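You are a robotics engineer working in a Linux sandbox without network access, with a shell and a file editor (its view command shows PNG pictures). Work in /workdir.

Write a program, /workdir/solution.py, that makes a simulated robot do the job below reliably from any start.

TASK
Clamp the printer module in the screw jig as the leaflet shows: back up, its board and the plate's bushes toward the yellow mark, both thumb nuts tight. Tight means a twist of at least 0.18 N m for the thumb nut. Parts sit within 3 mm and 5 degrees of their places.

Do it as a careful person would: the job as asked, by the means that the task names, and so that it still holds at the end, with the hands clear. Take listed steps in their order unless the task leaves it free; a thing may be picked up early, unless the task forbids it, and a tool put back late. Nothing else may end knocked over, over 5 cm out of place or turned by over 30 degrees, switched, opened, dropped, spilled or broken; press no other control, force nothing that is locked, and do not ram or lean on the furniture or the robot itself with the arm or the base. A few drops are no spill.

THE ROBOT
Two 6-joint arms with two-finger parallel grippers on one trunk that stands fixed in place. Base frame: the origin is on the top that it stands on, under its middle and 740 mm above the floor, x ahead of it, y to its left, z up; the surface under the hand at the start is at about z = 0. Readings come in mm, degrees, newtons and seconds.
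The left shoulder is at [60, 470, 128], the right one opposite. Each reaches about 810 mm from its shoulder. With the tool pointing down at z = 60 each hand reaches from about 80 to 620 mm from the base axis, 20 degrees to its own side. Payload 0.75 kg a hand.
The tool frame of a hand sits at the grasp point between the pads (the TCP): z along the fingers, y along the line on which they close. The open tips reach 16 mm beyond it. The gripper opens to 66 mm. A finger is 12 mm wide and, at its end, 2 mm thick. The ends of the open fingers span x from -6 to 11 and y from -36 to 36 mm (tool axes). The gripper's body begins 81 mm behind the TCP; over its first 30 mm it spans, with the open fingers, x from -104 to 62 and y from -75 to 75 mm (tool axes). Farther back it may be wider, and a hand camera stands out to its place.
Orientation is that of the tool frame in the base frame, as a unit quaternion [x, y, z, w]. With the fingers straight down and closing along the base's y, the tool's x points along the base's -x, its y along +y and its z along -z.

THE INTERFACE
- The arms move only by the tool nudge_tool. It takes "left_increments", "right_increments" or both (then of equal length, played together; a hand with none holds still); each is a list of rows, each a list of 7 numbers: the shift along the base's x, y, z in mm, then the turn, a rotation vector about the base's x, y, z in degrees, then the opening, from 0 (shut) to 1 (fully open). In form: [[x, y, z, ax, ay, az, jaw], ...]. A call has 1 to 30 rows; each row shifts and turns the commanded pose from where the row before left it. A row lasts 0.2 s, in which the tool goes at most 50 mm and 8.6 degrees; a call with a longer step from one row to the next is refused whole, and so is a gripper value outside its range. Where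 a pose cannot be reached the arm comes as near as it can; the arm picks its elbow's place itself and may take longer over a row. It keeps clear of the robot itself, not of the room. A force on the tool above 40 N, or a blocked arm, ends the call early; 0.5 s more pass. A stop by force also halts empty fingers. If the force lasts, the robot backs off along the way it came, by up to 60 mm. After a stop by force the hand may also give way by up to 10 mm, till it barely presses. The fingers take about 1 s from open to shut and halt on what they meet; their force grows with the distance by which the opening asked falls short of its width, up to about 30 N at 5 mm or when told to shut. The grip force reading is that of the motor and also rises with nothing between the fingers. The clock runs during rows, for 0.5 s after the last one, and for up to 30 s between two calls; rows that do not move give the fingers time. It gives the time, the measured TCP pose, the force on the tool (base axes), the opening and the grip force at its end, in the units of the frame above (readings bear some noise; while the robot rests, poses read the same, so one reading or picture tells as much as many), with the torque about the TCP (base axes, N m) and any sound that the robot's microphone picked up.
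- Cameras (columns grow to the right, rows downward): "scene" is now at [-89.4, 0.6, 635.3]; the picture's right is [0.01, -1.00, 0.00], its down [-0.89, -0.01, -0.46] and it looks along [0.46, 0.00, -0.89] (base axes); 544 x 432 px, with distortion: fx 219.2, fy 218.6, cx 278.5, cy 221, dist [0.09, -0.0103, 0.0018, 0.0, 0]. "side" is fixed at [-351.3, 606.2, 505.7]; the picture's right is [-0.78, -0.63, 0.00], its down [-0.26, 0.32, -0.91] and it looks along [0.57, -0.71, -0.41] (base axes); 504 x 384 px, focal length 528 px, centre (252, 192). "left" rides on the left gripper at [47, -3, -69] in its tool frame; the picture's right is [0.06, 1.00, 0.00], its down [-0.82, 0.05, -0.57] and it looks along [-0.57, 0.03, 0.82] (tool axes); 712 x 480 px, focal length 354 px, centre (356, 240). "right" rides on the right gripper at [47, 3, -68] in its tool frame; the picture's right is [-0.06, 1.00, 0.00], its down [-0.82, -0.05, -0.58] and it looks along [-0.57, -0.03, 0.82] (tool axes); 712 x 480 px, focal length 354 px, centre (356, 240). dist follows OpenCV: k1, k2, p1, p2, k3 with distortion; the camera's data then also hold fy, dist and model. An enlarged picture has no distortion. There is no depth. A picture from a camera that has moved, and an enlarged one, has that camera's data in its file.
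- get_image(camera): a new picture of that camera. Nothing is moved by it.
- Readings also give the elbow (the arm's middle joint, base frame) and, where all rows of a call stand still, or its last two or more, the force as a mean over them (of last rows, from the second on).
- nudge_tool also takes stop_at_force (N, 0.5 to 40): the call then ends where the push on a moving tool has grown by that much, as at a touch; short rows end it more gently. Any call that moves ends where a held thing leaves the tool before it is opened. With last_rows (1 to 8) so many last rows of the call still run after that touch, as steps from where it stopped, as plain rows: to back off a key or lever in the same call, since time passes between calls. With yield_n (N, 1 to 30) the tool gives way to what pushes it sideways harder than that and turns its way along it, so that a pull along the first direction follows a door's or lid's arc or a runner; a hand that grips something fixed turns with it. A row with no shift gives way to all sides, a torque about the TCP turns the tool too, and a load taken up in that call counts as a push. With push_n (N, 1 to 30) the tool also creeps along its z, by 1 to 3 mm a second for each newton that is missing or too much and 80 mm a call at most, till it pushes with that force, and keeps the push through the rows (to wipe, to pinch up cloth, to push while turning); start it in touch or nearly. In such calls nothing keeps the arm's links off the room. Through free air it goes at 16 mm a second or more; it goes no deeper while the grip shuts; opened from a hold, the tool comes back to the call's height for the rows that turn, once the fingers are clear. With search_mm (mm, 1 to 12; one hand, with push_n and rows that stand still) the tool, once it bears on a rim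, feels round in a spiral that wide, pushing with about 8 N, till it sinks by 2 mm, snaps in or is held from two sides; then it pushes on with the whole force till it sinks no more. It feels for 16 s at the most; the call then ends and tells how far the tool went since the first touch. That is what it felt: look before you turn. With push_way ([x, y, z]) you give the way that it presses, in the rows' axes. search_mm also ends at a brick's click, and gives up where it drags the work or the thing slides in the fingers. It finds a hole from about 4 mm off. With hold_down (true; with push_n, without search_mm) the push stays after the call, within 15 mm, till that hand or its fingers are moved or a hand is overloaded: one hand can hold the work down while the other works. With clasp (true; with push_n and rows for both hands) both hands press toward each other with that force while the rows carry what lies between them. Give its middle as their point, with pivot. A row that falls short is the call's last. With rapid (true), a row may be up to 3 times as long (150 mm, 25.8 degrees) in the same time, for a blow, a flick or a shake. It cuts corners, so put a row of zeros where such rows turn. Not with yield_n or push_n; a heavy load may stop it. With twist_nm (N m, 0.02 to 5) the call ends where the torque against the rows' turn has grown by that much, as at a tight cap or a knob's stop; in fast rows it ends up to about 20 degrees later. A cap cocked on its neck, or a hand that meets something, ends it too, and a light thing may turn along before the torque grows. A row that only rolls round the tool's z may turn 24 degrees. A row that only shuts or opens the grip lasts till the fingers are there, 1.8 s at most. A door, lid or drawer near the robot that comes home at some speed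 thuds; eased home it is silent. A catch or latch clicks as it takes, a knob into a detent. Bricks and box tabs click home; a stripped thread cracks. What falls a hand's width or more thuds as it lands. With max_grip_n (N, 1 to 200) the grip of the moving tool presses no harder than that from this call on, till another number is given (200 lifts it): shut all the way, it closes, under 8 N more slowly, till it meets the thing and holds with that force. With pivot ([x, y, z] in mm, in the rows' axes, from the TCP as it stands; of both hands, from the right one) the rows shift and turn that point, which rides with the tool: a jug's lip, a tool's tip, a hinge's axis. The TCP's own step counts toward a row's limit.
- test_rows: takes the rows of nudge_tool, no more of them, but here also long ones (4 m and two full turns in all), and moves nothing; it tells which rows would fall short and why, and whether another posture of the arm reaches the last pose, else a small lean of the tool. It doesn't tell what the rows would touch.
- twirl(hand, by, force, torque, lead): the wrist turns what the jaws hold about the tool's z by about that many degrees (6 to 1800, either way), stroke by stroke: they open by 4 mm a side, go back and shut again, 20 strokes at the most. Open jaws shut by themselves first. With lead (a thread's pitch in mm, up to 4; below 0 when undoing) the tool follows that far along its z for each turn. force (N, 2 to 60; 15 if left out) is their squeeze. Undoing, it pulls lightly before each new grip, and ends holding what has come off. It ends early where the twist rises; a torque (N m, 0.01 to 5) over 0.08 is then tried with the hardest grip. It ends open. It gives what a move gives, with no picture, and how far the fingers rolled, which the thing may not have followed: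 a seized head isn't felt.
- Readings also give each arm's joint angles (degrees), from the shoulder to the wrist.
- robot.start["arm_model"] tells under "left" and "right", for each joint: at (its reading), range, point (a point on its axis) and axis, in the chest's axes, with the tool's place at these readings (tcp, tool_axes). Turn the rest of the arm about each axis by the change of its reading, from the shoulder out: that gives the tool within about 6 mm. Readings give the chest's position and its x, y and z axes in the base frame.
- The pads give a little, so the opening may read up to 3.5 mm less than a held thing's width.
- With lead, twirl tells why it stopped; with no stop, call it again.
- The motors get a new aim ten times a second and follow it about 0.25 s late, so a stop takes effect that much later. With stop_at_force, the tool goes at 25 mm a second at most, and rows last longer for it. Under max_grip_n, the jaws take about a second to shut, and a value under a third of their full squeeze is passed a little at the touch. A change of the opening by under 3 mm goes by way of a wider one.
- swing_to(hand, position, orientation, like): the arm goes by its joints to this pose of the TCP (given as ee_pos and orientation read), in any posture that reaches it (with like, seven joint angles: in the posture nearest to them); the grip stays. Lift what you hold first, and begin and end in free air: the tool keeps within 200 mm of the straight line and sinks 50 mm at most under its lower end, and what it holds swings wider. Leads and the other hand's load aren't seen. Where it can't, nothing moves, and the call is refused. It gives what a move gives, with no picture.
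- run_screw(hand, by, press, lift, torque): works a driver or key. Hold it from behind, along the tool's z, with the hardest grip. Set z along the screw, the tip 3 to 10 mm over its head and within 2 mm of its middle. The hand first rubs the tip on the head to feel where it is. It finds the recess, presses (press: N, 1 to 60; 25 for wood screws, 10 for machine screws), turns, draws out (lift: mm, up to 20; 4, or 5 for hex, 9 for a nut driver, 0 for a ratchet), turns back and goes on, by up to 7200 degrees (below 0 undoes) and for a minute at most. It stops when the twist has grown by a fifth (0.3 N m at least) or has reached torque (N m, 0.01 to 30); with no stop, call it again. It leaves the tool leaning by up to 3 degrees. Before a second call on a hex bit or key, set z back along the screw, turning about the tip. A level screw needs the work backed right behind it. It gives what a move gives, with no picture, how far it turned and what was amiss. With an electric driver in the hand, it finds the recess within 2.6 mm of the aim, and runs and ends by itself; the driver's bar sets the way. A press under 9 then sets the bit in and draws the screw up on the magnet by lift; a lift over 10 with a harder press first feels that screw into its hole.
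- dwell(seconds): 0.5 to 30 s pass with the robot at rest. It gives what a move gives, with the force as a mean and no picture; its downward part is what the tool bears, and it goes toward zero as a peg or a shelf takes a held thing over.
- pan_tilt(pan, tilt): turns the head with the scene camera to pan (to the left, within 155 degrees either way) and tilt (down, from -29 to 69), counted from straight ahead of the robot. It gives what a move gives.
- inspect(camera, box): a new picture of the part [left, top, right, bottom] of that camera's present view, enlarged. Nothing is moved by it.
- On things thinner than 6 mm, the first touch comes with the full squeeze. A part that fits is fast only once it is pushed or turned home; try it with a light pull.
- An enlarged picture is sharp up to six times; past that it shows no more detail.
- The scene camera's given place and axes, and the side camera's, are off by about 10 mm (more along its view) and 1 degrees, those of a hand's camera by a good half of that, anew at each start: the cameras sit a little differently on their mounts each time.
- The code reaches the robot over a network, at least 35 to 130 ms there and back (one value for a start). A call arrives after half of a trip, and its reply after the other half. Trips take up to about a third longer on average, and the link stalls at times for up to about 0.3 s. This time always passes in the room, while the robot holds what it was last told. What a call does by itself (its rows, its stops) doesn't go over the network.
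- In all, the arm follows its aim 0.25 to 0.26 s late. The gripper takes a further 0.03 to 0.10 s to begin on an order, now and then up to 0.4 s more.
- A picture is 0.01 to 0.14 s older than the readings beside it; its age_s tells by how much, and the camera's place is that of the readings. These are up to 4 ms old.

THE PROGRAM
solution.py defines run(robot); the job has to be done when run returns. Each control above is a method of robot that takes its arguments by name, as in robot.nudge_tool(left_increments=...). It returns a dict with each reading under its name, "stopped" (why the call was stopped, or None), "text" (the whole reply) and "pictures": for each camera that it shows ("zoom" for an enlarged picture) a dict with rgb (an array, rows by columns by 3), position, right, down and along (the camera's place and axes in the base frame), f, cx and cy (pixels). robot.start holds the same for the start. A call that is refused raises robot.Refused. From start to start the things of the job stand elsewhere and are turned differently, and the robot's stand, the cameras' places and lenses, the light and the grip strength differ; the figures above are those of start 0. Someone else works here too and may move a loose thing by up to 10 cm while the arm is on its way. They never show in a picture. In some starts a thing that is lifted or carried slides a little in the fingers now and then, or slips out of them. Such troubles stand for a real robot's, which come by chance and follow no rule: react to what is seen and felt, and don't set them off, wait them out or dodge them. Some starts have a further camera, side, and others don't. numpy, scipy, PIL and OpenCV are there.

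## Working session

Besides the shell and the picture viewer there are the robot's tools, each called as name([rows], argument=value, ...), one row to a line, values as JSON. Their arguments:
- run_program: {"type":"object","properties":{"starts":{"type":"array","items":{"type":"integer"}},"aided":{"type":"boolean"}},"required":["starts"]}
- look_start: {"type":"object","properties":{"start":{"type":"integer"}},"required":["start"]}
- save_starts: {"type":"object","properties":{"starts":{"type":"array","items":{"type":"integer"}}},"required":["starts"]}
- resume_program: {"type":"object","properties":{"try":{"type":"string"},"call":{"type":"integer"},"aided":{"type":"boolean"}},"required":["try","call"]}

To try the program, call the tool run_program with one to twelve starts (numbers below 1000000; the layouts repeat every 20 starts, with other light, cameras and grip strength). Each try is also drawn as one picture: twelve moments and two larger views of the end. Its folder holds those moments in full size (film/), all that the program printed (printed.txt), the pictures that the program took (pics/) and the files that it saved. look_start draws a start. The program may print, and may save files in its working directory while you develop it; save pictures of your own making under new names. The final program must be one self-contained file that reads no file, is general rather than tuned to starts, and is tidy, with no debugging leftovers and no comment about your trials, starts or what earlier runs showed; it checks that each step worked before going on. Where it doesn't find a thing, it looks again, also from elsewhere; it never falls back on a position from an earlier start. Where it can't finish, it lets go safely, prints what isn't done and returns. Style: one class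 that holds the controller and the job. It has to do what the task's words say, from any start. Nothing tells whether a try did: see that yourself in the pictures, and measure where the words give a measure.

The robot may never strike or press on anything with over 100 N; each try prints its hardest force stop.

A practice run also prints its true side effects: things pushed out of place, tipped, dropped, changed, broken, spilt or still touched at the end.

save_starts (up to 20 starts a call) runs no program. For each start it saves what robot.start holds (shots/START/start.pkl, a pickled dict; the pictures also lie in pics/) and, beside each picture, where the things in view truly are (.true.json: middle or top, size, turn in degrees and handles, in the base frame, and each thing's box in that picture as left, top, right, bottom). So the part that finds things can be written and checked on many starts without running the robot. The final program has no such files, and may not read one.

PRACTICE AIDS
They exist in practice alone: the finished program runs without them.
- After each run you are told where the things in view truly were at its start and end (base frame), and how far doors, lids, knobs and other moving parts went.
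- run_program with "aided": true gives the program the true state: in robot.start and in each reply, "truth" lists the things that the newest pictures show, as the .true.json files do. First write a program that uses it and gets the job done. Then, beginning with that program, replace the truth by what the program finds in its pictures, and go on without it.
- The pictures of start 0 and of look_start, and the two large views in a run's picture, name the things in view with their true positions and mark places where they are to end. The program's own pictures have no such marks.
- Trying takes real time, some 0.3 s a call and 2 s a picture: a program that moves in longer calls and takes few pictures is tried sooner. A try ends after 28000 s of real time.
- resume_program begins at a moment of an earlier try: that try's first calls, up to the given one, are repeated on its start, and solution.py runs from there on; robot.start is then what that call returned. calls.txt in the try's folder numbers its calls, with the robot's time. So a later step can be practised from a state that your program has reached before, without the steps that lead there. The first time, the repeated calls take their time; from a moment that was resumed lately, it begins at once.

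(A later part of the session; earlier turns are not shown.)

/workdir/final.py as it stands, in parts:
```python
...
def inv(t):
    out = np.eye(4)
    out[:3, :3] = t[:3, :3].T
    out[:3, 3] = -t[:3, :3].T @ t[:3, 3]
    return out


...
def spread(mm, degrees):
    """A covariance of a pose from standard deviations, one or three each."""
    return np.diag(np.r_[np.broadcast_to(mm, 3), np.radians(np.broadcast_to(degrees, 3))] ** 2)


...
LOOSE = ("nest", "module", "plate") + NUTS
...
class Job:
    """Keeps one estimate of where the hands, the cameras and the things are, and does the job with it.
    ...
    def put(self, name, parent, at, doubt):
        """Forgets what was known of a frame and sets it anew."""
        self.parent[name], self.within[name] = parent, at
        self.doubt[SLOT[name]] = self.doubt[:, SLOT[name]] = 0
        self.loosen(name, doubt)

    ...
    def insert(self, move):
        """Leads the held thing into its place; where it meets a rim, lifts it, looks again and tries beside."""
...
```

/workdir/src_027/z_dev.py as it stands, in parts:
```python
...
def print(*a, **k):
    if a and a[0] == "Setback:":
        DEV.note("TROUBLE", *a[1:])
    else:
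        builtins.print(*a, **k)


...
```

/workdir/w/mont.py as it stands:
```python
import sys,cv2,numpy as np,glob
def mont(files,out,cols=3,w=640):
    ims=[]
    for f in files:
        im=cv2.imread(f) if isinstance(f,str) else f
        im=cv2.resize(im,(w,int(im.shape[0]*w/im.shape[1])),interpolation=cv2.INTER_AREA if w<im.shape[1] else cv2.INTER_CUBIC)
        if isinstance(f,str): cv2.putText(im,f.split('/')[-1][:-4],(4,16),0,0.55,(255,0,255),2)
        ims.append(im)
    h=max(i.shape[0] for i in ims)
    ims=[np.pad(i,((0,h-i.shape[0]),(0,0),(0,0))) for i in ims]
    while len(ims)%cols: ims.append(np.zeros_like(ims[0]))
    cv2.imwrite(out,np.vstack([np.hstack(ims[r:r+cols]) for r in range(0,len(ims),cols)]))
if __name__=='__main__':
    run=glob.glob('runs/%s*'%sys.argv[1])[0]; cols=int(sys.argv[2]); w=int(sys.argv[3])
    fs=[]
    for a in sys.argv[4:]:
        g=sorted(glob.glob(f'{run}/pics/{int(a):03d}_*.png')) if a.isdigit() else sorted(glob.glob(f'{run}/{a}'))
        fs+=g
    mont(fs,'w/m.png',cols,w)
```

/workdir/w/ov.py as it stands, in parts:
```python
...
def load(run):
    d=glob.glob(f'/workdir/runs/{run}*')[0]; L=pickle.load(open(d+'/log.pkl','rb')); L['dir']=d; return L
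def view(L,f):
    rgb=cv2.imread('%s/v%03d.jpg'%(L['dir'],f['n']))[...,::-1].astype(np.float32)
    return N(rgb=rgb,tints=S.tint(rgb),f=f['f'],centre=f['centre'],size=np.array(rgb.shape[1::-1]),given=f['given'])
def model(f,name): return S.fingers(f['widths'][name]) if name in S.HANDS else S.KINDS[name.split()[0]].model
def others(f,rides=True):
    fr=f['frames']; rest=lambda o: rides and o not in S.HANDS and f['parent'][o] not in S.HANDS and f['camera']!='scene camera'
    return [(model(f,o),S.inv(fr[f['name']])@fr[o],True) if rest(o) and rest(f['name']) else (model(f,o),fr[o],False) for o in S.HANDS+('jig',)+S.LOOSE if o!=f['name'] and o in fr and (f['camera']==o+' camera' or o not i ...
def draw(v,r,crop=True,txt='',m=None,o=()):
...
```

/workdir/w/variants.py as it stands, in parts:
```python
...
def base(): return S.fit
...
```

```bash
cd /workdir && grep -E "STOPPED|TROUBLE|PLAN|FIND|placed|blocked" runs/033_start1002/notes.txt | head -40; ls runs/033_start1002 | head -5; python3 w/mont.py 033_start1002 3 500 v171.jpg v172.jpg v173.jpg v174.jpg v175.jpg v176.jpg
```

```text
[7|9] FIND jig True [273.2   11.62  -0.  ] tilt 0 4 [(0.99, 7), (0.99, 7), (0.98, 7)] 6.9s true []
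[8|9] FIND nest True [ 63.2  202.12  -0.  ] tilt 0 4 [(0.96, 8), (0.96, 8), (0.96, 8)] 4.0s true [('nest', [55.0, 202.0, 11.0], 148.0, 0)]
[9|9] FIND module True [327.96 232.75   0.  ] tilt 0 4 [(0.95, 9), (0.95, 9), (0.94, 9)] 3.6s true [('module', [323.0, 233.0, 16.0], 100.0, 180)]
[10|9] FIND plate True [ 341.13 -239.78   -0.01] tilt 0 4 [(0.87, 10), (0.87, 10), (0.86, 10)] 6.1s true [('plate', [327.0, -245.0, 11.0], 131.0, 0)]
[11|9] FIND nut 1 True [ 329.67 -145.44   -0.01] tilt 0 6 [(0.95, 11), (0.72, 11), (0.49, 11)] 3.5s true [('nut', [193.0, -153.0, 8.0], 117.0, 0), ('nut', [321.0, -146.0, 8.0], -91.0, 0)]
[13|9] FIND nut 2 True [ 201.33 -152.99   -0.01] tilt 0 12 [(0.95, 13), (0.91, 12), (0.78, 13)] 5.8s true [('nut', [193.0, -153.0, 8.0], 117.0, 0), ('nut', [321.0, -146.0, 8.0], -91.0, 0)]
[21|24] PLAN nest [ 62.77 201.57  -0.  ] left cost 2.48 grasp [ 43.7  -21.25  25.56] [-0.    0.99  0.1 ] to jig [ 0.  0. 12.] 0.7s
[62|80] placed nest True [-0.21 -0.33  0.04 -0.13  0.2   0.01]
[62|80] PLAN module [320.3  237.53  -0.  ] left cost 0.01 grasp [ 3.4  2.3 25. ] [-1.  0. -0.] to jig [ 0.   0.  16.5] 0.1s
[102|133] placed module True [-0.94  0.04  0.31 -0.12 -0.1   0.16]
[102|133] PLAN plate [ 340.39 -234.22   -0.  ] right cost 2.21 grasp [ 0.  -3.4 26. ] [-0.  1. -0.] to jig [ 0.   0.  49.5] 0.4s
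[140|187] placed plate True [ 0.22 -0.06 -0.3  -0.17  0.04 -0.04]
[140|187] PLAN nut 2 [ 195.68 -150.08   -0.01] right cost 1.14 grasp [ 0.  0. 20.] [-0.5  -0.87 -0.  ] to jig [58.   0.  55.5] 2.1s
[160|220] TROUBLE the nut 2 is not in the hand as it should be
[161|221] STOPPED stopped in row 1 (right hand): the held thing left the tool; the commanded pose is now the measured one
[161|221] TROUBLE the right arm was stopped
[171|237] FIND nut 1 True [ 323.8  -141.43   -0.01] tilt 0 6 [(0.97, 171), (0.77, 171), (0.47, 171)] 4.6s true [('nut', [268.0, -24.0, 63.0], -138.0, 0), ('nut', [321.0, -146.0, 8.0], -91.0, 0)]
[176|237] FIND nut 2 False [0. 0. 0.] tilt 0 98 [(1.0, 172), (1.0, 172), (1.0, 172)] 84.6s true [('nut', [268.0, -24.0, 63.0], -138.0, 0), ('nut', [321.0, -146.0, 8.0], -91.0, 0)]
[183|274] FIND nut 2 False [0. 0. 0.] tilt 0 100 [(1.0, 179), (1.0, 179), (1.0, 179)] 57.7s true [('nut', [268.0, -24.0, 63.0], -138.0, 0), ('nut', [321.0, -146.0, 8.0], -91.0, 0)]
[190|309] FIND nut 2 False [0. 0. 0.] tilt 0 98 [(0.96, 186), (0.96, 186), (0.96, 186)] 77.7s true [('nut', [268.0, -24.0, 63.0], -138.0, 0), ('nut', [321.0, -146.0, 8.0], -91.0, 0)]
[197|344] FIND nut 2 False [0. 0. 0.] tilt 0 98 [(1.0, 197), (0.97, 193), (0.96, 193)] 77.2s true [('nut', [268.0, -24.0, 63.0], -138.0, 0), ('nut', [321.0, -146.0, 8.0], -91.0, 0)]
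[197|344] TROUBLE the nut 2 is not to be seen
[202|381] FIND nut 1 True [ 323.93 -141.45   -0.01] tilt 0 6 [(0.97, 202), (0.77, 202), (0.49, 202)] 2.1s true [('nut', [268.0, -24.0, 63.0], -138.0, 0), ('nut', [321.0, -146.0, 8.0], -91.0, 0)]
[206|381] FIND nut 2 False [0. 0. 0.] tilt 0 74 [(1.0, 203), (0.96, 203), (0.9, 203)] 38.9s true [('nut', [268.0, -24.0, 63.0], -138.0, 0), ('nut', [321.0, -146.0, 8.0], -91.0, 0)]
[212|416] FIND nut 2 False [0. 0. 0.] tilt 0 72 [(1.0, 209), (1.0, 209), (1.0, 209)] 42.4s true [('nut', [268.0, -24.0, 63.0], -138.0, 0), ('nut', [321.0, -146.0, 8.0], -91.0, 0)]
[218|451] FIND nut 2 False [0. 0. 0.] tilt 0 74 [(0.96, 215), (0.96, 215), (0.96, 215)] 38.9s true [('nut', [268.0, -24.0, 63.0], -138.0, 0), ('nut', [321.0, -146.0, 8.0], -91.0, 0)]
[224|484] FIND nut 2 False [0. 0. 0.] tilt 0 74 [(0.97, 221), (0.96, 221), (0.96, 221)] 33.3s true [('nut', [268.0, -24.0, 63.0], -138.0, 0), ('nut', [321.0, -146.0, 8.0], -91.0, 0)]
[224|484] TROUBLE the nut 2 is not to be seen
[229|516] FIND nut 1 True [ 323.95 -141.52   -0.01] tilt 0 6 [(0.97, 229), (0.75, 229), (0.51, 229)] 2.1s true [('nut', [268.0, -24.0, 63.0], -138.0, 0), ('nut', [321.0, -146.0, 8.0], -91.0, 0)]
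[233|516] FIND nut 2 False [0. 0. 0.] tilt 0 74 [(0.97, 230), (0.94, 230), (0.92, 230)] 36.6s true [('nut', [268.0, -24.0, 63.0], -138.0, 0), ('nut', [321.0, -146.0, 8.0], -91.0, 0)]
[239|550] FIND nut 2 False [0. 0. 0.] tilt 0 72 [(1.0, 236), (1.0, 236), (1.0, 236)] 37.4s true [('nut', [268.0, -24.0, 63.0], -138.0, 0), ('nut', [321.0, -146.0, 8.0], -91.0, 0)]
[245|584] FIND nut 2 False [0. 0. 0.] tilt 0 74 [(0.96, 242), (0.96, 242), (0.96, 242)] 38.9s true [('nut', [268.0, -24.0, 63.0], -138.0, 0), ('nut', [321.0, -146.0, 8.0], -91.0, 0)]
[251|618] FIND nut 2 False [0. 0. 0.] tilt 0 74 [(1.0, 248), (0.97, 248), (0.96, 248)] 40.4s true [('nut', [268.0, -24.0, 63.0], -138.0, 0), ('nut', [321.0, -146.0, 8.0], -91.0, 0)]
[251|618] TROUBLE the nut 2 is not to be seen
[256|654] FIND nut 1 True [ 323.84 -141.35   -0.01] tilt 0 6 [(0.95, 256), (0.75, 256), (0.46, 256)] 2.2s true [('nut', [268.0, -24.0, 63.0], -138.0, 0), ('nut', [321.0, -146.0, 8.0], -91.0, 0)]
[260|654] FIND nut 2 False [0. 0. 0.] tilt 0 72 [(0.95, 257), (0.91, 257), (0.83, 258)] 36.6s true [('nut', [268.0, -24.0, 63.0], -138.0, 0), ('nut', [321.0, -146.0, 8.0], -91.0, 0)]
[266|687] FIND nut 2 False [0. 0. 0.] tilt 0 72 [(1.0, 263), (1.0, 263), (1.0, 263)] 35.0s true [('nut', [268.0, -24.0, 63.0], -138.0, 0), ('nut', [321.0, -146.0, 8.0], -91.0, 0)]
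[272|719] FIND nut 2 False [0. 0. 0.] tilt 0 74 [(0.96, 269), (0.96, 269), (0.96, 269)] 42.3s true [('nut', [268.0, -24.0, 63.0], -138.0, 0), ('nut', [321.0, -146.0, 8.0], -91.0, 0)]
[278|754] FIND nut 2 False [0. 0. 0.] tilt 0 74 [(0.97, 275), (0.96, 275), (0.96, 275)] 36.7s true [('nut', [268.0, -24.0, 63.0], -138.0, 0), ('nut', [321.0, -146.0, 8.0], -91.0, 0)]
[278|754] TROUBLE the nut 2 is not to be seen
calls.txt
film
film.png
log.pkl
notes.txt
```

View /workdir/w/m.png

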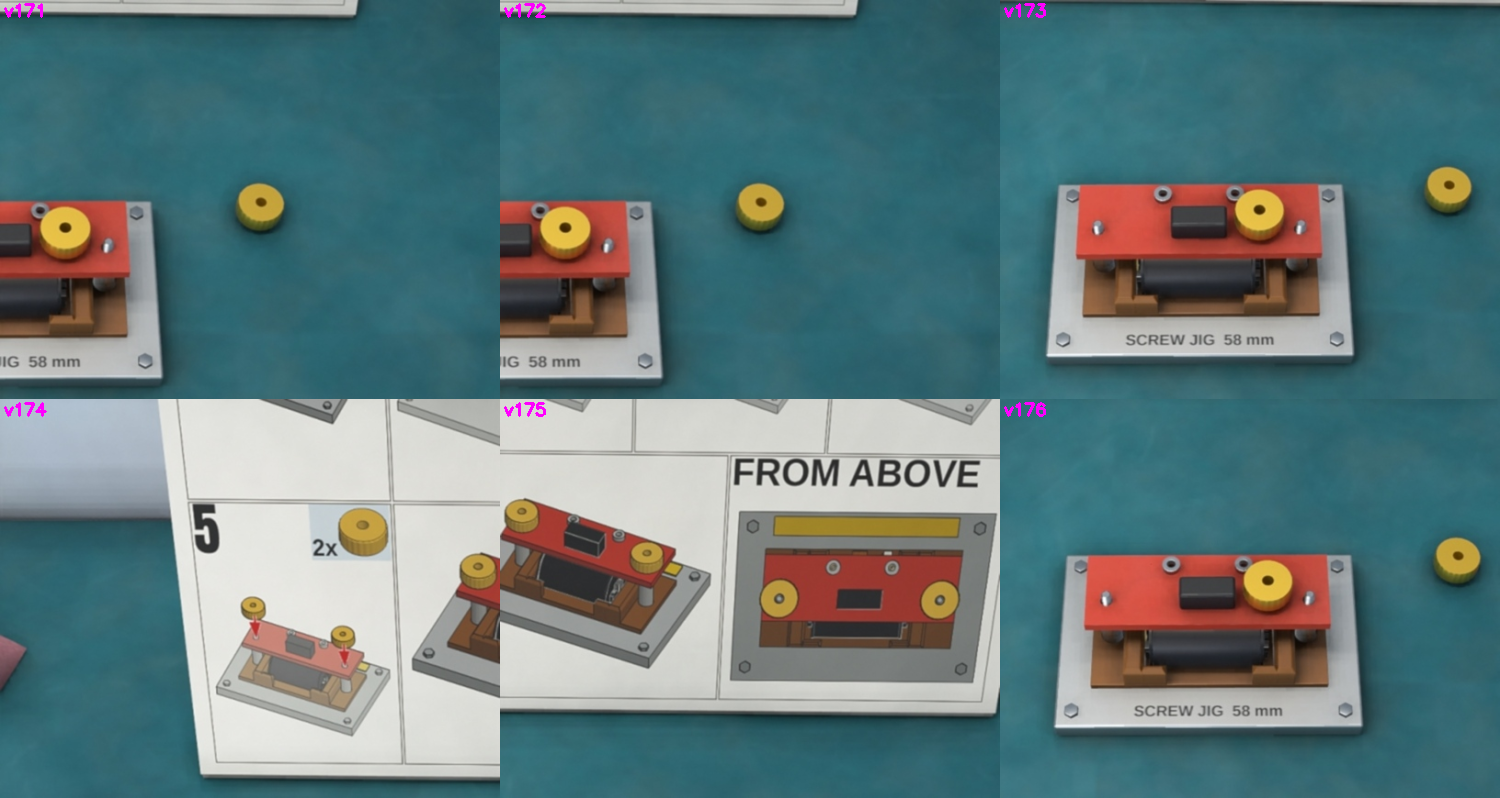

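```bash
cd /workdir && cat w/sv.py; cat w/t1.py; cat w/nb.py; cat w/ov.py; ls runs/033_start1002/pics | sed -n 1,200p | tr '\n' ' ' | cut -c1-1500
```

```text
"""offline survey on a run's pictures, optionally with a further cast: sv.py run [gains]"""
import sys; sys.path.insert(0,'w'); sys.path.insert(0,'.')
import os; os.environ['OMP_NUM_THREADS']=os.environ['OPENBLAS_NUM_THREADS']='1'
from final import *
import json,pickle,time,glob,re
from PIL import Image
cv2.setNumThreads(1)
np.set_printoptions(precision=2,suppress=True,linewidth=200)
def pic(p,g):
    j=json.load(open(p[:-4]+'.json')); j['rgb']=np.clip(np.array(Image.open(p).convert('RGB'))*np.array(g),0,255).round().astype(np.uint8); return j
def test(run,g=(1,1,1)):
    fs=sorted(f for f in glob.glob(run+'/pics/*.png') if not f.split('/')[-1].startswith('000'))
    k=[i for i,f in enumerate(fs) if 'scene' in f][0]; zs=[]
    for f in fs[k+1:]:
        if 'zoom' not in f: break
        zs.append(pic(f,g))
    over=pic(fs[k],g); ov=prepare(over)
    st=pickle.load(open('shots/157/start.pkl','rb')); st['pictures']['scene']=pic(run+'/pics/000_scene.png',g)
    miss=[]
    def inspect(camera,box):
        c=np.array([box[0]+box[2],box[1]+box[3]])/2
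        cs=[(np.array(z['rgb'].shape[1::-1])/2-(z['cx'],z['cy']))/z['f']*ov.f+ov.centre for z in zs]
        d=np.linalg.norm(np.array(cs)-c,axis=1)
        if d.min()<14: return dict(pictures=dict(zoom=zs[d.argmin()]))
        miss.append(c); s=5; z=dict(over); z.pop('dist'); raw=np.uint8(prepare(over).rgb)
        z['rgb']=cv2.resize(raw[max(box[1],0):box[3],max(box[0],0):box[2]],None,fx=s,fy=s,interpolation=cv2.INTER_CUBIC)
        z['f']=ov.f*s; z['cx']=(over['cx']-max(box[0],0))*s; z['cy']=(over['cy']-max(box[1],0))*s
        return dict(pictures=dict(zoom=z))
    job=Job(SimpleNamespace(start=st,get_image=lambda camera:dict(pictures=dict(scene=over)),inspect=inspect))
    job.park=lambda h:None; job.call=lambda *a,**k:None
    job.look_round(); out=run[5:]+' '+str(job.gains)+' room %s'%[int(a.room) for a in job.arms.values()]+' leaflet %s'%(job.where('leaflet')[:2,3] if 'leaflet' in job.within else None)
    ex=job.examine; best=[0]
    def examine(*a,**k):
        s=ex(*a,**k); best[0]=max(best[0],s.support*(s.count>24)); return s
    job.examine=examine
    ref=[np.array([float(x) for x in m.split()]) for m in re.findall(r'FIND [a-z 12]+ True \[([^\]]+)\]',open(run+'/notes.txt').read())[:6]]
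    for name in ('jig',)+LOOSE:
        best[0]=0; ok=job.find(name,[]); d=min(np.linalg.norm(job.where(name)[:3,3]-r) for r in ref) if ok else -1
        out+=' | %s %s %.2f%s'%(name,'' if ok else 'NONE',best[0],' d%.0f'%d if d>4 else '')
    return out+' miss %d'%len(miss)
if __name__=='__main__':
    from multiprocessing import Pool
    runs=sorted(r for a in sys.argv[1:] for r in glob.glob('runs/'+a))
    with Pool(2) as p:
        for o in p.imap(test,runs): print(o,flush=True)
import sys; sys.path.insert(0,'w'); sys.path.insert(0,'.')
from final import *
import json,pickle,time
from PIL import Image
np.set_printoptions(precision=2,suppress=True)
def pic(p):
    j=json.load(open(p+'.json')); j['rgb']=np.array(Image.open(p+'.png').convert('RGB')); return j
def test(run,scene,zooms,spots):
    job=Job(SimpleNamespace(start=pickle.load(open('shots/157/start.pkl','rb'))))
    for z,spot in zip(zooms,spots):
        v=prepare(pic(f'runs/{run}/pics/{z:03d}_zoom')); v.camera='scene camera'; job.within['head']=v.given
        t=time.time()
        for g,d in job.guesses('nut 1',v,np.array(spot),False):
            job.put('nut 1',None,g,d); s=job.examine(v,'nut 1'); at=v.given@s.at
            print(z,round(s.support,2),s.count,s.good,at[:3,3],round(np.degrees(np.arccos(min(1,at[2,2])))))
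        print(time.time()-t)
test('025_start100',43,[79,80,81],[(126,-106,10),(136,12,10),(136,12,10)])
import sys,glob,os; os.environ['OMP_NUM_THREADS']=os.environ['OPENBLAS_NUM_THREADS']='1'
sys.path.insert(0,'w'); sys.path.insert(0,'.')
from ov import *
from solution import disc,shape
from multiprocessing import Pool
cv2.setNumThreads(1); np.set_printoptions(precision=2,suppress=True,linewidth=200)
def nut(r,R=13.9,z0=5.5,bev=0.3):
    return shape(disc("brass", 0, 0, R, (z0, 16), bev, sides=32), disc("bore", 0, 0, r, (16, 16.1)),
            disc("mixed", 0, 0, 7, (0.2, z0), sides=12), disc("brass", 0, 0, 6.8, (0.1, 0.2), sides=12),
            disc("bore", 0, 0, r, (0, 0.1)))
V=eval(sys.argv[1]); M=[nut(*v) for v in V]
def one(d):
    L=pickle.load(open(d+'/log.pkl','rb')); L['dir']=d; out=[]; last=None
    for f in L['fits']:
        if f['name'].startswith('nut') and f['camera']!='scene camera' and f['parent'][f['name']]!='jig' and f['n']!=last:
            last=f['n']; v=view(L,f); o=others(f)
            out.append((f['parent'][f['name']] is not None,[S.fit(v,m,f['guess'],f['doubt']+S.spread(.6,.5),o).support for m in M],d[5:],f['n']))
    return out
with Pool(2) as p: R=sum(p.map(one,sorted(glob.glob('runs/032*')+glob.glob('runs/027*'))),[])
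for held in (True,False):
    s=np.array([r[1] for r in R if r[0]==held]); print('held' if held else 'table',len(s))
    for v,c in zip(V,s.T): print(v,np.percentile(c,[0,1,5,25,50]),c.mean().round(3))
print(sorted([(round(r[1][0],2),r[2],r[3]) for r in R if r[0]])[:12])
"""usage: ov.py RUN cols width n:name ...   (refit=1 to refit with the present code)"""
import sys,pickle,glob,os; sys.path.insert(0,'.'); sys.path.insert(0,'w')
import solution as S, numpy as np, cv2
from types import SimpleNamespace as N
from mont import mont
def load(run):
    d=glob.glob(f'/workdir/runs/{run}*')[0]; L=pickle.load(open(d+'/log.pkl','rb')); L['dir']=d; return L
def view(L,f):
    rgb=cv2.imread('%s/v%03d.jpg'%(L['dir'],f['n']))[...,::-1].astype(np.float32)
    return N(rgb=rgb,tints=S.tint(rgb),f=f['f'],centre=f['centre'],size=np.array(rgb.shape[1::-1]),given=f['given'])
def model(f,name): return S.fingers(f['widths'][name]) if name in S.HANDS else S.KINDS[name.split()[0]].model
def others(f,rides=True):
    fr=f['frames']; rest=lambda o: rides and o not in S.HANDS and f['parent'][o] not in S.HANDS and f['camera']!='scene camera'
    return [(model(f,o),S.inv(fr[f['name']])@fr[o],True) if rest(o) and rest(f['name']) else (model(f,o),fr[o],False) for o in S.HANDS+('jig',)+S.LOOSE if o!=f['name'] and o in fr and (f['camera']==o+' camera' or o not in S.HANDS and np.linalg.norm(fr[o][:3,3]-fr[f['name']][:3,3])<200)]
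def draw(v,r,crop=True,txt='',m=None,o=()):
    if m is not None:
        r.line=S.outline(v,m,r.at,o)
        if len(r.line.points): t,r.found=S.borders(v,r.line,r.at,2.5); r.miss=np.linalg.norm(t-S.project(v,S.apply(r.at,r.line.points)),axis=1)
        else: del r.line
    k=3; im=cv2.resize(np.ascontiguousarray(v.rgb[...,::-1]).astype(np.uint8),None,fx=k,fy=k,interpolation=cv2.INTER_CUBIC)
    if hasattr(r,'line'):
        px=S.project(v,S.apply(r.at,r.line.points))
        for p,ok in zip(px,r.found&(np.abs(r.miss)<1.5)): cv2.circle(im,tuple(np.round(((p+0.5)*k-0.5)*16).astype(int).tolist()),30,(0,255,0) if ok else (255,0,255),-1,cv2.LINE_AA,4)
        if crop:
            c=(px.max(0)+px.min(0))/2*k; h=max(np.ptp(px[:,0])*0.75,np.ptp(px[:,1]))*k*0.6+30; h=min(h,240*k)
            im=cv2.getRectSubPix(im,(int(h*2.66),int(h*2)),tuple(np.clip(c,(h*1.33,h),np.array(im.shape[1::-1])-(h*1.33,h))))
    im=cv2.resize(im,(800,int(800*im.shape[0]/im.shape[1])),interpolation=cv2.INTER_AREA); cv2.putText(im,txt,(5,22),0,0.8,(255,0,255),2)
    return im
if __name__=='__main__':
    L=load(sys.argv[1]); ims=[]
    for a in sys.argv[4:]:
        n,name=a.split(':'); f=max([f for f in L['fits'] if f['n']==int(n) and f['name'].startswith(name)],key=lambda f:f['seen'].support); v=view(L,f); r=f['seen']
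        if os.environ.get('refit'):
            m=model(f,f['name']); r=S.fit(v,m,f['guess'],f['doubt']+S.spread(.6,.5),others(f))
        ims.append(draw(v,r,txt='%s %.2f'%(a,r.support),m=model(f,f['name']),o=others(f)))
    mont(ims,'w/m.png',int(sys.argv[2]),int(sys.argv[3]))
000_left.json 000_left.png 000_right.json 000_right.png 000_scene.json 000_scene.png 000_side.json 000_side.png 007_scene.json 007_scene.png 008_zoom.json 008_zoom.png 009_zoom.json 009_zoom.png 010_zoom.json 010_zoom.png 011_zoom.json 011_zoom.png 012_zoom.json 012_zoom.png 014_zoom.json 014_zoom.png 015_zoom.json 015_zoom.png 017_left.json 017_left.png 020_left.json 020_left.png 022_right.json 022_right.png 024_right.json 024_right.png 029_left.json 029_left.png 031_left.json 031_left.png 033_left.json 033_left.png 040_left.json 040_left.png 047_left.json 047_left.png 049_left.json 049_left.png 051_left.json 051_left.png 054_left.json 054_left.png 075_left.json 075_left.png 079_left.json 079_left.png 081_left.json 081_left.png 083_left.json 083_left.png 090_left.json 090_left.png 096_left.json 096_left.png 099_left.json 099_left.png 101_left.json 101_left.png 105_left.json 105_left.png 123_left.json 123_left.png 129_right.json 129_right.png 131_right.json 131_right.png 133_right.json 133_right.png 140_right.json 140_right.png 146_right.json 146_right.png 149_right.json 149_right.png 152_right.json 152_right.png 154_right.json 154_right.png 167_right.json 167_right.png 170_right.json 170_right.png 173_right.json 173_right.png 175_right.json 175_right.png 181_right.json 181_right.png 187_right.json 187_right.png 189_right.json 189_right.png 201_scene.json 201_scene.png 202_zoom.json 202_zoom.png 203_zoom.json 203_zoom.png 204_zoom.json 204_zoom.png 205_zoom.json 205_zoom.png 
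```

```bash
cd /workdir && cat > w/t2.py <<'EOF'
import sys; sys.path.insert(0,'w'); sys.path.insert(0,'.')
from final import *
import pickle,time
import ov
np.set_printoptions(precision=2,suppress=True,linewidth=200)
def restore(L,f):
    job=Job(SimpleNamespace(start=pickle.load(open('shots/157/start.pkl','rb'))))
    fr=f['frames']; base=inv(fr[None])
    job.within['head']=f['given']; job.put('scene camera','head',inv(f['given'])@base,spread(1.5,0.2))
    for o in ('jig',)+LOOSE:
        if o in fr and o!=f['name']:
            job.put(o,None,base@fr[o],spread(0.5,0.2))
            if f['parent'][o]=='jig': job.done[o]=inv(fr['jig'])@fr[o]
    return job
if __name__=='__main__':
    L=ov.load('033_start1002')
    for n in range(172,177):
        fs=[f for f in L['fits'] if f['n']==n]
        print(n,[(round(f['seen'].support,2),f['seen'].count,round(f['seen'].surprise,1),(inv(f['frames'][None])@f['seen'].at)[:3,3].round().tolist()) for f in sorted(fs,key=lambda f:-f['seen'].support)[:6]])
EOF
python3 w/t2.py
```

```text
172 [(np.float64(1.0), 20, np.float64(0.1), [324.0, -142.0, -0.0]), (np.float64(1.0), 24, np.float64(0.2), [324.0, -142.0, -1.0]), (np.float64(1.0), 20, np.float64(0.1), [324.0, -141.0, -0.0]), (np.float64(0.94), 17, np.float64(0.1), [324.0, -142.0, -0.0]), (np.float64(0.94), 15, np.float64(0.0), [324.0, -142.0, -0.0]), (np.float64(0.92), 22, np.float64(0.0), [332.0, -144.0, 14.0])]
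173 [(0.0, 0, np.float64(0.0), [306.0, -22.0, 0.0]), (0.0, 0, np.float64(0.0), [310.0, -22.0, 16.0]), (0.0, 0, np.float64(0.0), [316.0, -22.0, 14.0]), (0.0, 0, np.float64(0.0), [316.0, -24.0, 14.0]), (0.0, 0, np.float64(0.0), [315.0, -21.0, 14.0]), (0.0, 0, np.float64(0.0), [315.0, -25.0, 14.0])]
174 [(np.float64(0.41), 18, np.float64(0.4), [615.0, 172.0, 14.0]), (np.float64(0.38), 17, np.float64(0.3), [587.0, 188.0, 14.0]), (np.float64(0.36), 16, np.float64(0.7), [595.0, 168.0, 14.0]), (np.float64(0.35), 12, np.float64(0.5), [613.0, 186.0, 22.0]), (np.float64(0.3), 13, np.float64(0.4), [612.0, 186.0, 21.0]), (np.float64(0.29), 13, np.float64(0.4), [612.0, 186.0, 21.0])]
175 [(np.float64(0.28), 18, np.float64(1.0), [574.0, -105.0, 16.0]), (np.float64(0.27), 17, np.float64(1.1), [568.0, -105.0, 0.0]), (np.float64(0.21), 14, np.float64(1.0), [574.0, -106.0, 14.0]), (np.float64(0.15), 9, np.float64(0.2), [575.0, -96.0, 14.0]), (np.float64(0.08), 4, np.float64(0.4), [563.0, -98.0, 1.0]), (np.float64(0.08), 5, np.float64(1.1), [576.0, -104.0, 14.0])]
176 [(np.float64(0.87), 13, np.float64(0.5), [286.0, -21.0, 43.0]), (np.float64(0.55), 11, np.float64(0.1), [288.0, -20.0, 43.0]), (0.0, 0, np.float64(0.0), [306.0, -22.0, 0.0]), (0.0, 0, np.float64(0.0), [310.0, -22.0, 16.0]), (0.0, 0, np.float64(0.0), [315.0, -22.0, 14.0]), (0.0, 0, np.float64(0.0), [314.0, -24.0, 14.0])]
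```

```bash
cd /workdir && grep -E "STOPPED|TROUBLE|PLAN|FIND nut|BAD" runs/033_start1004/notes.txt | cut -c1-190 | sed -n 5,70p; python3 w/ov.py 033_start1004 3 520 360:nut 384:nut 410:nut 428:nut 453:nut 480:nut
```

```text
[63|89] PLAN module [433.59 124.24  -0.  ] left cost 2.16 grasp [-2.28  2.3  25.2 ] [-0.94  0.   -0.34] to jig [ 0.   0.  16.5] 0.7s
[85|121]   see jig l sup 0.0 n 0 sur 0.0 [0. 0. 0. 0. 0. 0.] BAD
[103|145] PLAN module [311.51 -90.31  16.38] right cost 0.01 grasp [-3.4  2.3 25. ] [ 1. -0. -0.] to jig [ 0.   0.  16.5] 0.6s
[128|185]   see jig r sup 0.0 n 0 sur 0.0 [0. 0. 0. 0. 0. 0.] BAD
[130|187]   see module r sup 0.43 n 241 sur 1.83 [-0.23  0.73  0.92  0.49  0.09 -0.02] BAD
[145|207] PLAN plate [ 189.49 -246.06   -0.01] right cost 0.27 grasp [ 0.   3.4 26. ] [-0. -1. -0.] to jig [ 0.   0.  49.5] 0.3s
[168|245]   see plate r sup 0.44 n 189 sur 1.76 [ 0.22 -0.82 -0.85 -0.09  0.27 -0.03] BAD
[195|282] PLAN nut 2 [ 428.53 -131.27   -0.01] right cost 1.13 grasp [ 0.  0. 20.] [-0.87 -0.5  -0.  ] to jig [58.   0.  55.5] 5.7s
[283|448] STOPPED stopped in row 12 (right hand): the torque grew by the amount asked; the commanded pose is now the measured one
[289|456] PLAN nut 1 [ 352.17 -232.44   -0.01] right cost 1.13 grasp [ 0.  0. 20.] [-0.5  -0.87 -0.  ] to jig [-58.    0.   55.5] 2.3s
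[306|479] STOPPED stopped (right hand): the held thing left the tool; the commanded pose is now the measured one
[306|479] TROUBLE the right arm was stopped
[313|488] FIND nut 1 True [ 317.37 -203.74   16.1 ] tilt 180 6 [(0.98, 313), (0.76, 313), (0.51, 313)] 2.3s true [('nut', [315.0, -148.0, 63.0], 144.0, 0), ('nut', [318.0, -203.0, 8.0], -102
[315|491] PLAN nut 1 [ 317.37 -203.74   16.1 ] right cost 1.49 grasp [-5.72 -9.91  1.17] [ 0.4   0.69 -0.6 ] to None [84.   93.   15.95] 68.0s
[351|580] FIND nut 1 True [ 71.21 108.72  13.93] tilt 90 6 [(0.91, 351), (0.88, 351), (0.81, 351)] 2.9s true [('nut', [315.0, -148.0, 63.0], 144.0, 0), ('nut', [80.0, 99.0, 14.0], 44.0, 90)]
[353|584] PLAN nut 1 [ 71.21 108.72  13.93] left cost 0.18 grasp [-5.55  0.   20.79] [-0.69  0.   -0.72] to None [ 84.   -93.     0.86] 40.6s
[360|624]   see nut 1 l sup 0.54 n 75 sur 0.44 [ 0.22 -0.2   0.33  0.02 -0.08  0.04] BAD
[360|624]   see+ nut 1 l sup 0.53 n 72 sur 0.2 [ 0.15 -0.25  0.39 -0.1  -0.19 -0.98] BAD
[360|624] TROUBLE the nut 1 is not where it was
[369|636] FIND nut 1 True [ 70.97 108.69  13.93] tilt 90 6 [(0.91, 369), (0.84, 369), (0.81, 369)] 2.1s true [('nut', [315.0, -148.0, 63.0], 144.0, 0), ('nut', [80.0, 99.0, 14.0], 44.0, 90)]
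[371|639] PLAN nut 1 [ 70.97 108.69  13.93] left cost 0.19 grasp [-5.55  0.   20.79] [-0.69  0.   -0.72] to None [ 84.   -93.     0.86] 33.4s
[378|679]   see+ nut 1 l sup 0.53 n 73 sur 0.25 [ 0.6  -0.36  0.03 -0.31 -0.93  0.61] BAD
[384|687]   see nut 1 l sup 0.45 n 90 sur 0.3 [ 0.28 -0.02  0.35 -0.07  0.04  0.13] BAD
[384|687]   see+ nut 1 l sup 0.4 n 79 sur 0.3 [ 0.76 -0.05  0.23  0.02 -0.38  0.25] BAD
[384|687]   see nut 1 l sup 0.45 n 90 sur 0.3 [ 0.28 -0.02  0.35 -0.07  0.04  0.13] BAD
[384|687]   see+ nut 1 l sup 0.25 n 34 sur 1.07 [ 3.86  0.32 -2.01  0.16  2.31 -0.22] BAD
[384|687] TROUBLE the nut 1 is not in the hand as it should be
[401|714] FIND nut 1 True [ 70.66 108.51  13.93] tilt 90 6 [(0.91, 401), (0.88, 401), (0.86, 401)] 2.1s true [('nut', [315.0, -148.0, 63.0], 144.0, 0), ('nut', [80.0, 99.0, 14.0], 44.0, 90)]
[403|716] PLAN nut 1 [ 70.66 108.51  13.93] left cost 0.18 grasp [-5.55  0.   20.79] [-0.69  0.   -0.72] to None [ 84.   -93.     0.86] 33.6s
[410|756]   see nut 1 l sup 0.52 n 70 sur 0.26 [-0.21  0.03  0.07 -0.04 -0.15  0.05] BAD
[410|756]   see+ nut 1 l sup 0.53 n 71 sur 0.29 [ 0.21  0.04 -0.06 -0.14 -0.76  1.53] BAD
[410|756] TROUBLE the nut 1 is not where it was
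[419|769] FIND nut 1 True [ 70.73 108.56  13.93] tilt 90 6 [(0.91, 419), (0.86, 419), (0.86, 419)] 2.6s true [('nut', [315.0, -148.0, 63.0], 144.0, 0), ('nut', [80.0, 99.0, 14.0], 44.0, 90)]
[421|772] PLAN nut 1 [ 70.73 108.56  13.93] left cost 0.18 grasp [-5.55  0.   20.79] [-0.69  0.   -0.72] to None [ 84.   -93.     0.86] 34.2s
[428|812]   see nut 1 l sup 0.54 n 72 sur 0.4 [ 0.06 -0.32  0.21 -0.13 -0.1   0.08] BAD
[428|812]   see+ nut 1 l sup 0.53 n 71 sur 0.22 [ 0.44 -0.35  0.09 -0.39 -0.77 -0.53] BAD
[428|812] TROUBLE the nut 1 is not where it was
[437|825] FIND nut 1 True [ 70.65 108.6   13.93] tilt 90 6 [(0.91, 437), (0.88, 437), (0.84, 437)] 2.3s true [('nut', [315.0, -148.0, 63.0], 144.0, 0), ('nut', [80.0, 99.0, 14.0], 44.0, 90)]
[439|828] PLAN nut 1 [ 70.65 108.6   13.93] left cost 0.18 grasp [-5.55  0.   20.79] [-0.69  0.   -0.72] to None [ 84.   -93.     0.86] 39.7s
[446|867]   see+ nut 1 l sup 0.54 n 73 sur 0.23 [ 0.77 -0.26  0.03 -0.08 -0.47 -0.54] BAD
[453|877]   see nut 1 l sup 0.39 n 80 sur 0.43 [ 0.28 -0.48 -0.19  0.08 -0.41  0.16] BAD
[453|877]   see+ nut 1 l sup 0.39 n 77 sur 0.37 [ 0.57 -0.45 -0.27  0.09 -0.79  0.33] BAD
[453|877]   see nut 1 l sup 0.39 n 80 sur 0.43 [ 0.28 -0.48 -0.19  0.08 -0.41  0.16] BAD
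[453|877]   see+ nut 1 l sup 0.4 n 79 sur 0.28 [ 0.61 -0.47 -0.28  0.07 -0.81  1.08] BAD
[453|877] TROUBLE the nut 1 is not in the hand as it should be
[471|904] FIND nut 1 True [ 70.05 107.62  13.93] tilt 90 6 [(0.9, 471), (0.86, 471), (0.81, 471)] 2.5s true [('nut', [315.0, -148.0, 63.0], 144.0, 0), ('nut', [79.0, 98.0, 14.0], 43.0, 90)]
[473|907] PLAN nut 1 [ 70.05 107.62  13.93] left cost 0.18 grasp [-5.55  0.   20.79] [-0.69  0.   -0.72] to None [ 84.   -93.     0.86] 34.2s
[480|947]   see nut 1 l sup 0.5 n 70 sur 0.22 [ 0.01  0.01  0.06 -0.01 -0.16  0.07] BAD
[480|947]   see+ nut 1 l sup 0.48 n 68 sur 0.24 [ 0.39  0.01 -0.08 -0.05 -0.7   1.13] BAD
[480|947] TROUBLE the nut 1 is not where it was
[489|960] FIND nut 1 True [ 70.01 107.62  13.93] tilt 90 6 [(0.9, 489), (0.86, 489), (0.81, 489)] 2.3s true [('nut', [315.0, -148.0, 63.0], 144.0, 0), ('nut', [79.0, 98.0, 14.0], 43.0, 90)]
[491|963] PLAN nut 1 [ 70.01 107.62  13.93] left cost 0.18 grasp [-5.55  0.   20.79] [-0.69  0.   -0.72] to None [ 84.   -93.     0.86] 43.3s
[498|1003]   see nut 1 l sup 0.51 n 68 sur 0.38 [ 0.15  0.27 -0.29  0.05 -0.13  0.06] BAD
[498|1003]   see+ nut 1 l sup 0.51 n 70 sur 0.28 [ 0.62  0.29 -0.47  0.04 -0.77  1.  ] BAD
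[498|1003] TROUBLE the nut 1 is not where it was
[507|1016] FIND nut 1 True [84.7  91.99 13.93] tilt 90 6 [(0.89, 507), (0.88, 507), (0.88, 507)] 2.3s true [('nut', [315.0, -148.0, 63.0], 144.0, 0), ('nut', [79.0, 98.0, 14.0], 43.0, 90)]
[509|1018] PLAN nut 1 [84.7  91.99 13.93] left cost 1.07 grasp [-6.74  0.   20.04] [-0.6  0.  -0.8] to None [ 84.   -93.     0.86] 33.3s
[545|1110] FIND nut 1 True [ 82.23 -95.45  -0.  ] tilt 0 6 [(0.95, 545), (0.76, 545), (0.34, 545)] 2.3s true [('nut', [315.0, -148.0, 63.0], 144.0, 0), ('nut', [83.0, -96.0, 8.0], 90.0, 0)]
[545|1110] PLAN nut 1 [ 82.23 -95.45  -0.  ] right cost 1.14 grasp [ 0.  0. 20.] [-0. -1. -0.] to jig [-58.    0.   55.5] 0.9s
[637|1284] STOPPED stopped in row 13 (right hand): the torque grew by the amount asked; the commanded pose is now the measured one
```

View /workdir/w/m.png

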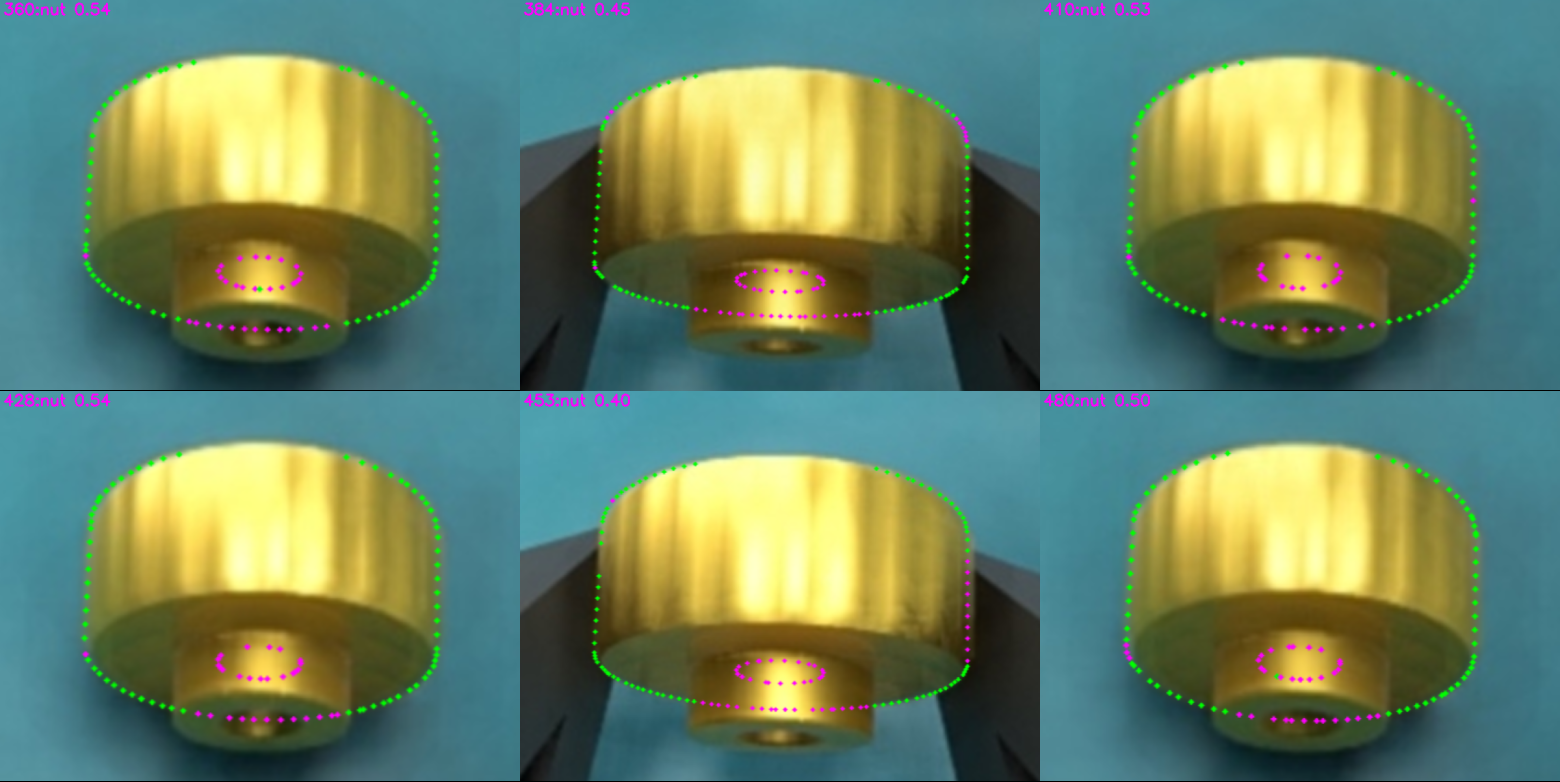

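```bash
cd /workdir && cat > w/t3.py <<'EOF'
import sys; sys.path.insert(0,'w'); sys.path.insert(0,'.')
from ov import *
np.set_printoptions(precision=2,suppress=True,linewidth=200)
L=load('033_start1004'); ims=[]
for n in (351,507):
  for f in [f for f in L['fits'] if f['n']==n and f['name']=='nut 1']:
    v=view(L,f); r=f['seen']; at=S.inv(f['frames'][None])@r.at
    print(n,round(r.support,2),r.count,at[:3,3],at[:3,2])
    ims.append(draw(v,r,txt='%d %.2f %s'%(n,r.support,at[:3,2]),m=model(f,f['name']),o=others(f)))
mont(ims,'w/m.png',4,390)
EOF
python3 w/t3.py
```

```text
351 0.27 16 [ 76.91 103.67   0.01] [-0. -0.  1.]
351 0.32 20 [ 78.38 103.94  16.1 ] [ 0. -0. -1.]
351 0.81 36 [85.94 93.22 13.96] [-0.69  0.72  0.  ]
351 0.69 30 [86.75 93.28 13.94] [-0.74  0.67  0.  ]
351 0.91 39 [ 71.17 108.7   13.96] [ 0.69 -0.72 -0.  ]
351 0.88 38 [ 70.94 108.54  13.98] [ 0.7  -0.72 -0.  ]
507 0.22 14 [ 75.4  102.26  -0.  ] [-0.  0.  1.]
507 0.3 19 [ 78.15 102.61  16.08] [ 0. -0. -1.]
507 0.89 39 [84.69 91.99 13.96] [-0.69  0.73  0.  ]
507 0.67 28 [85.62 92.13 13.91] [-0.74  0.67 -0.  ]
507 0.88 38 [ 69.89 107.54  13.97] [ 0.69 -0.73 -0.  ]
507 0.88 38 [ 69.79 107.47  13.98] [ 0.7  -0.72 -0.  ]
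```

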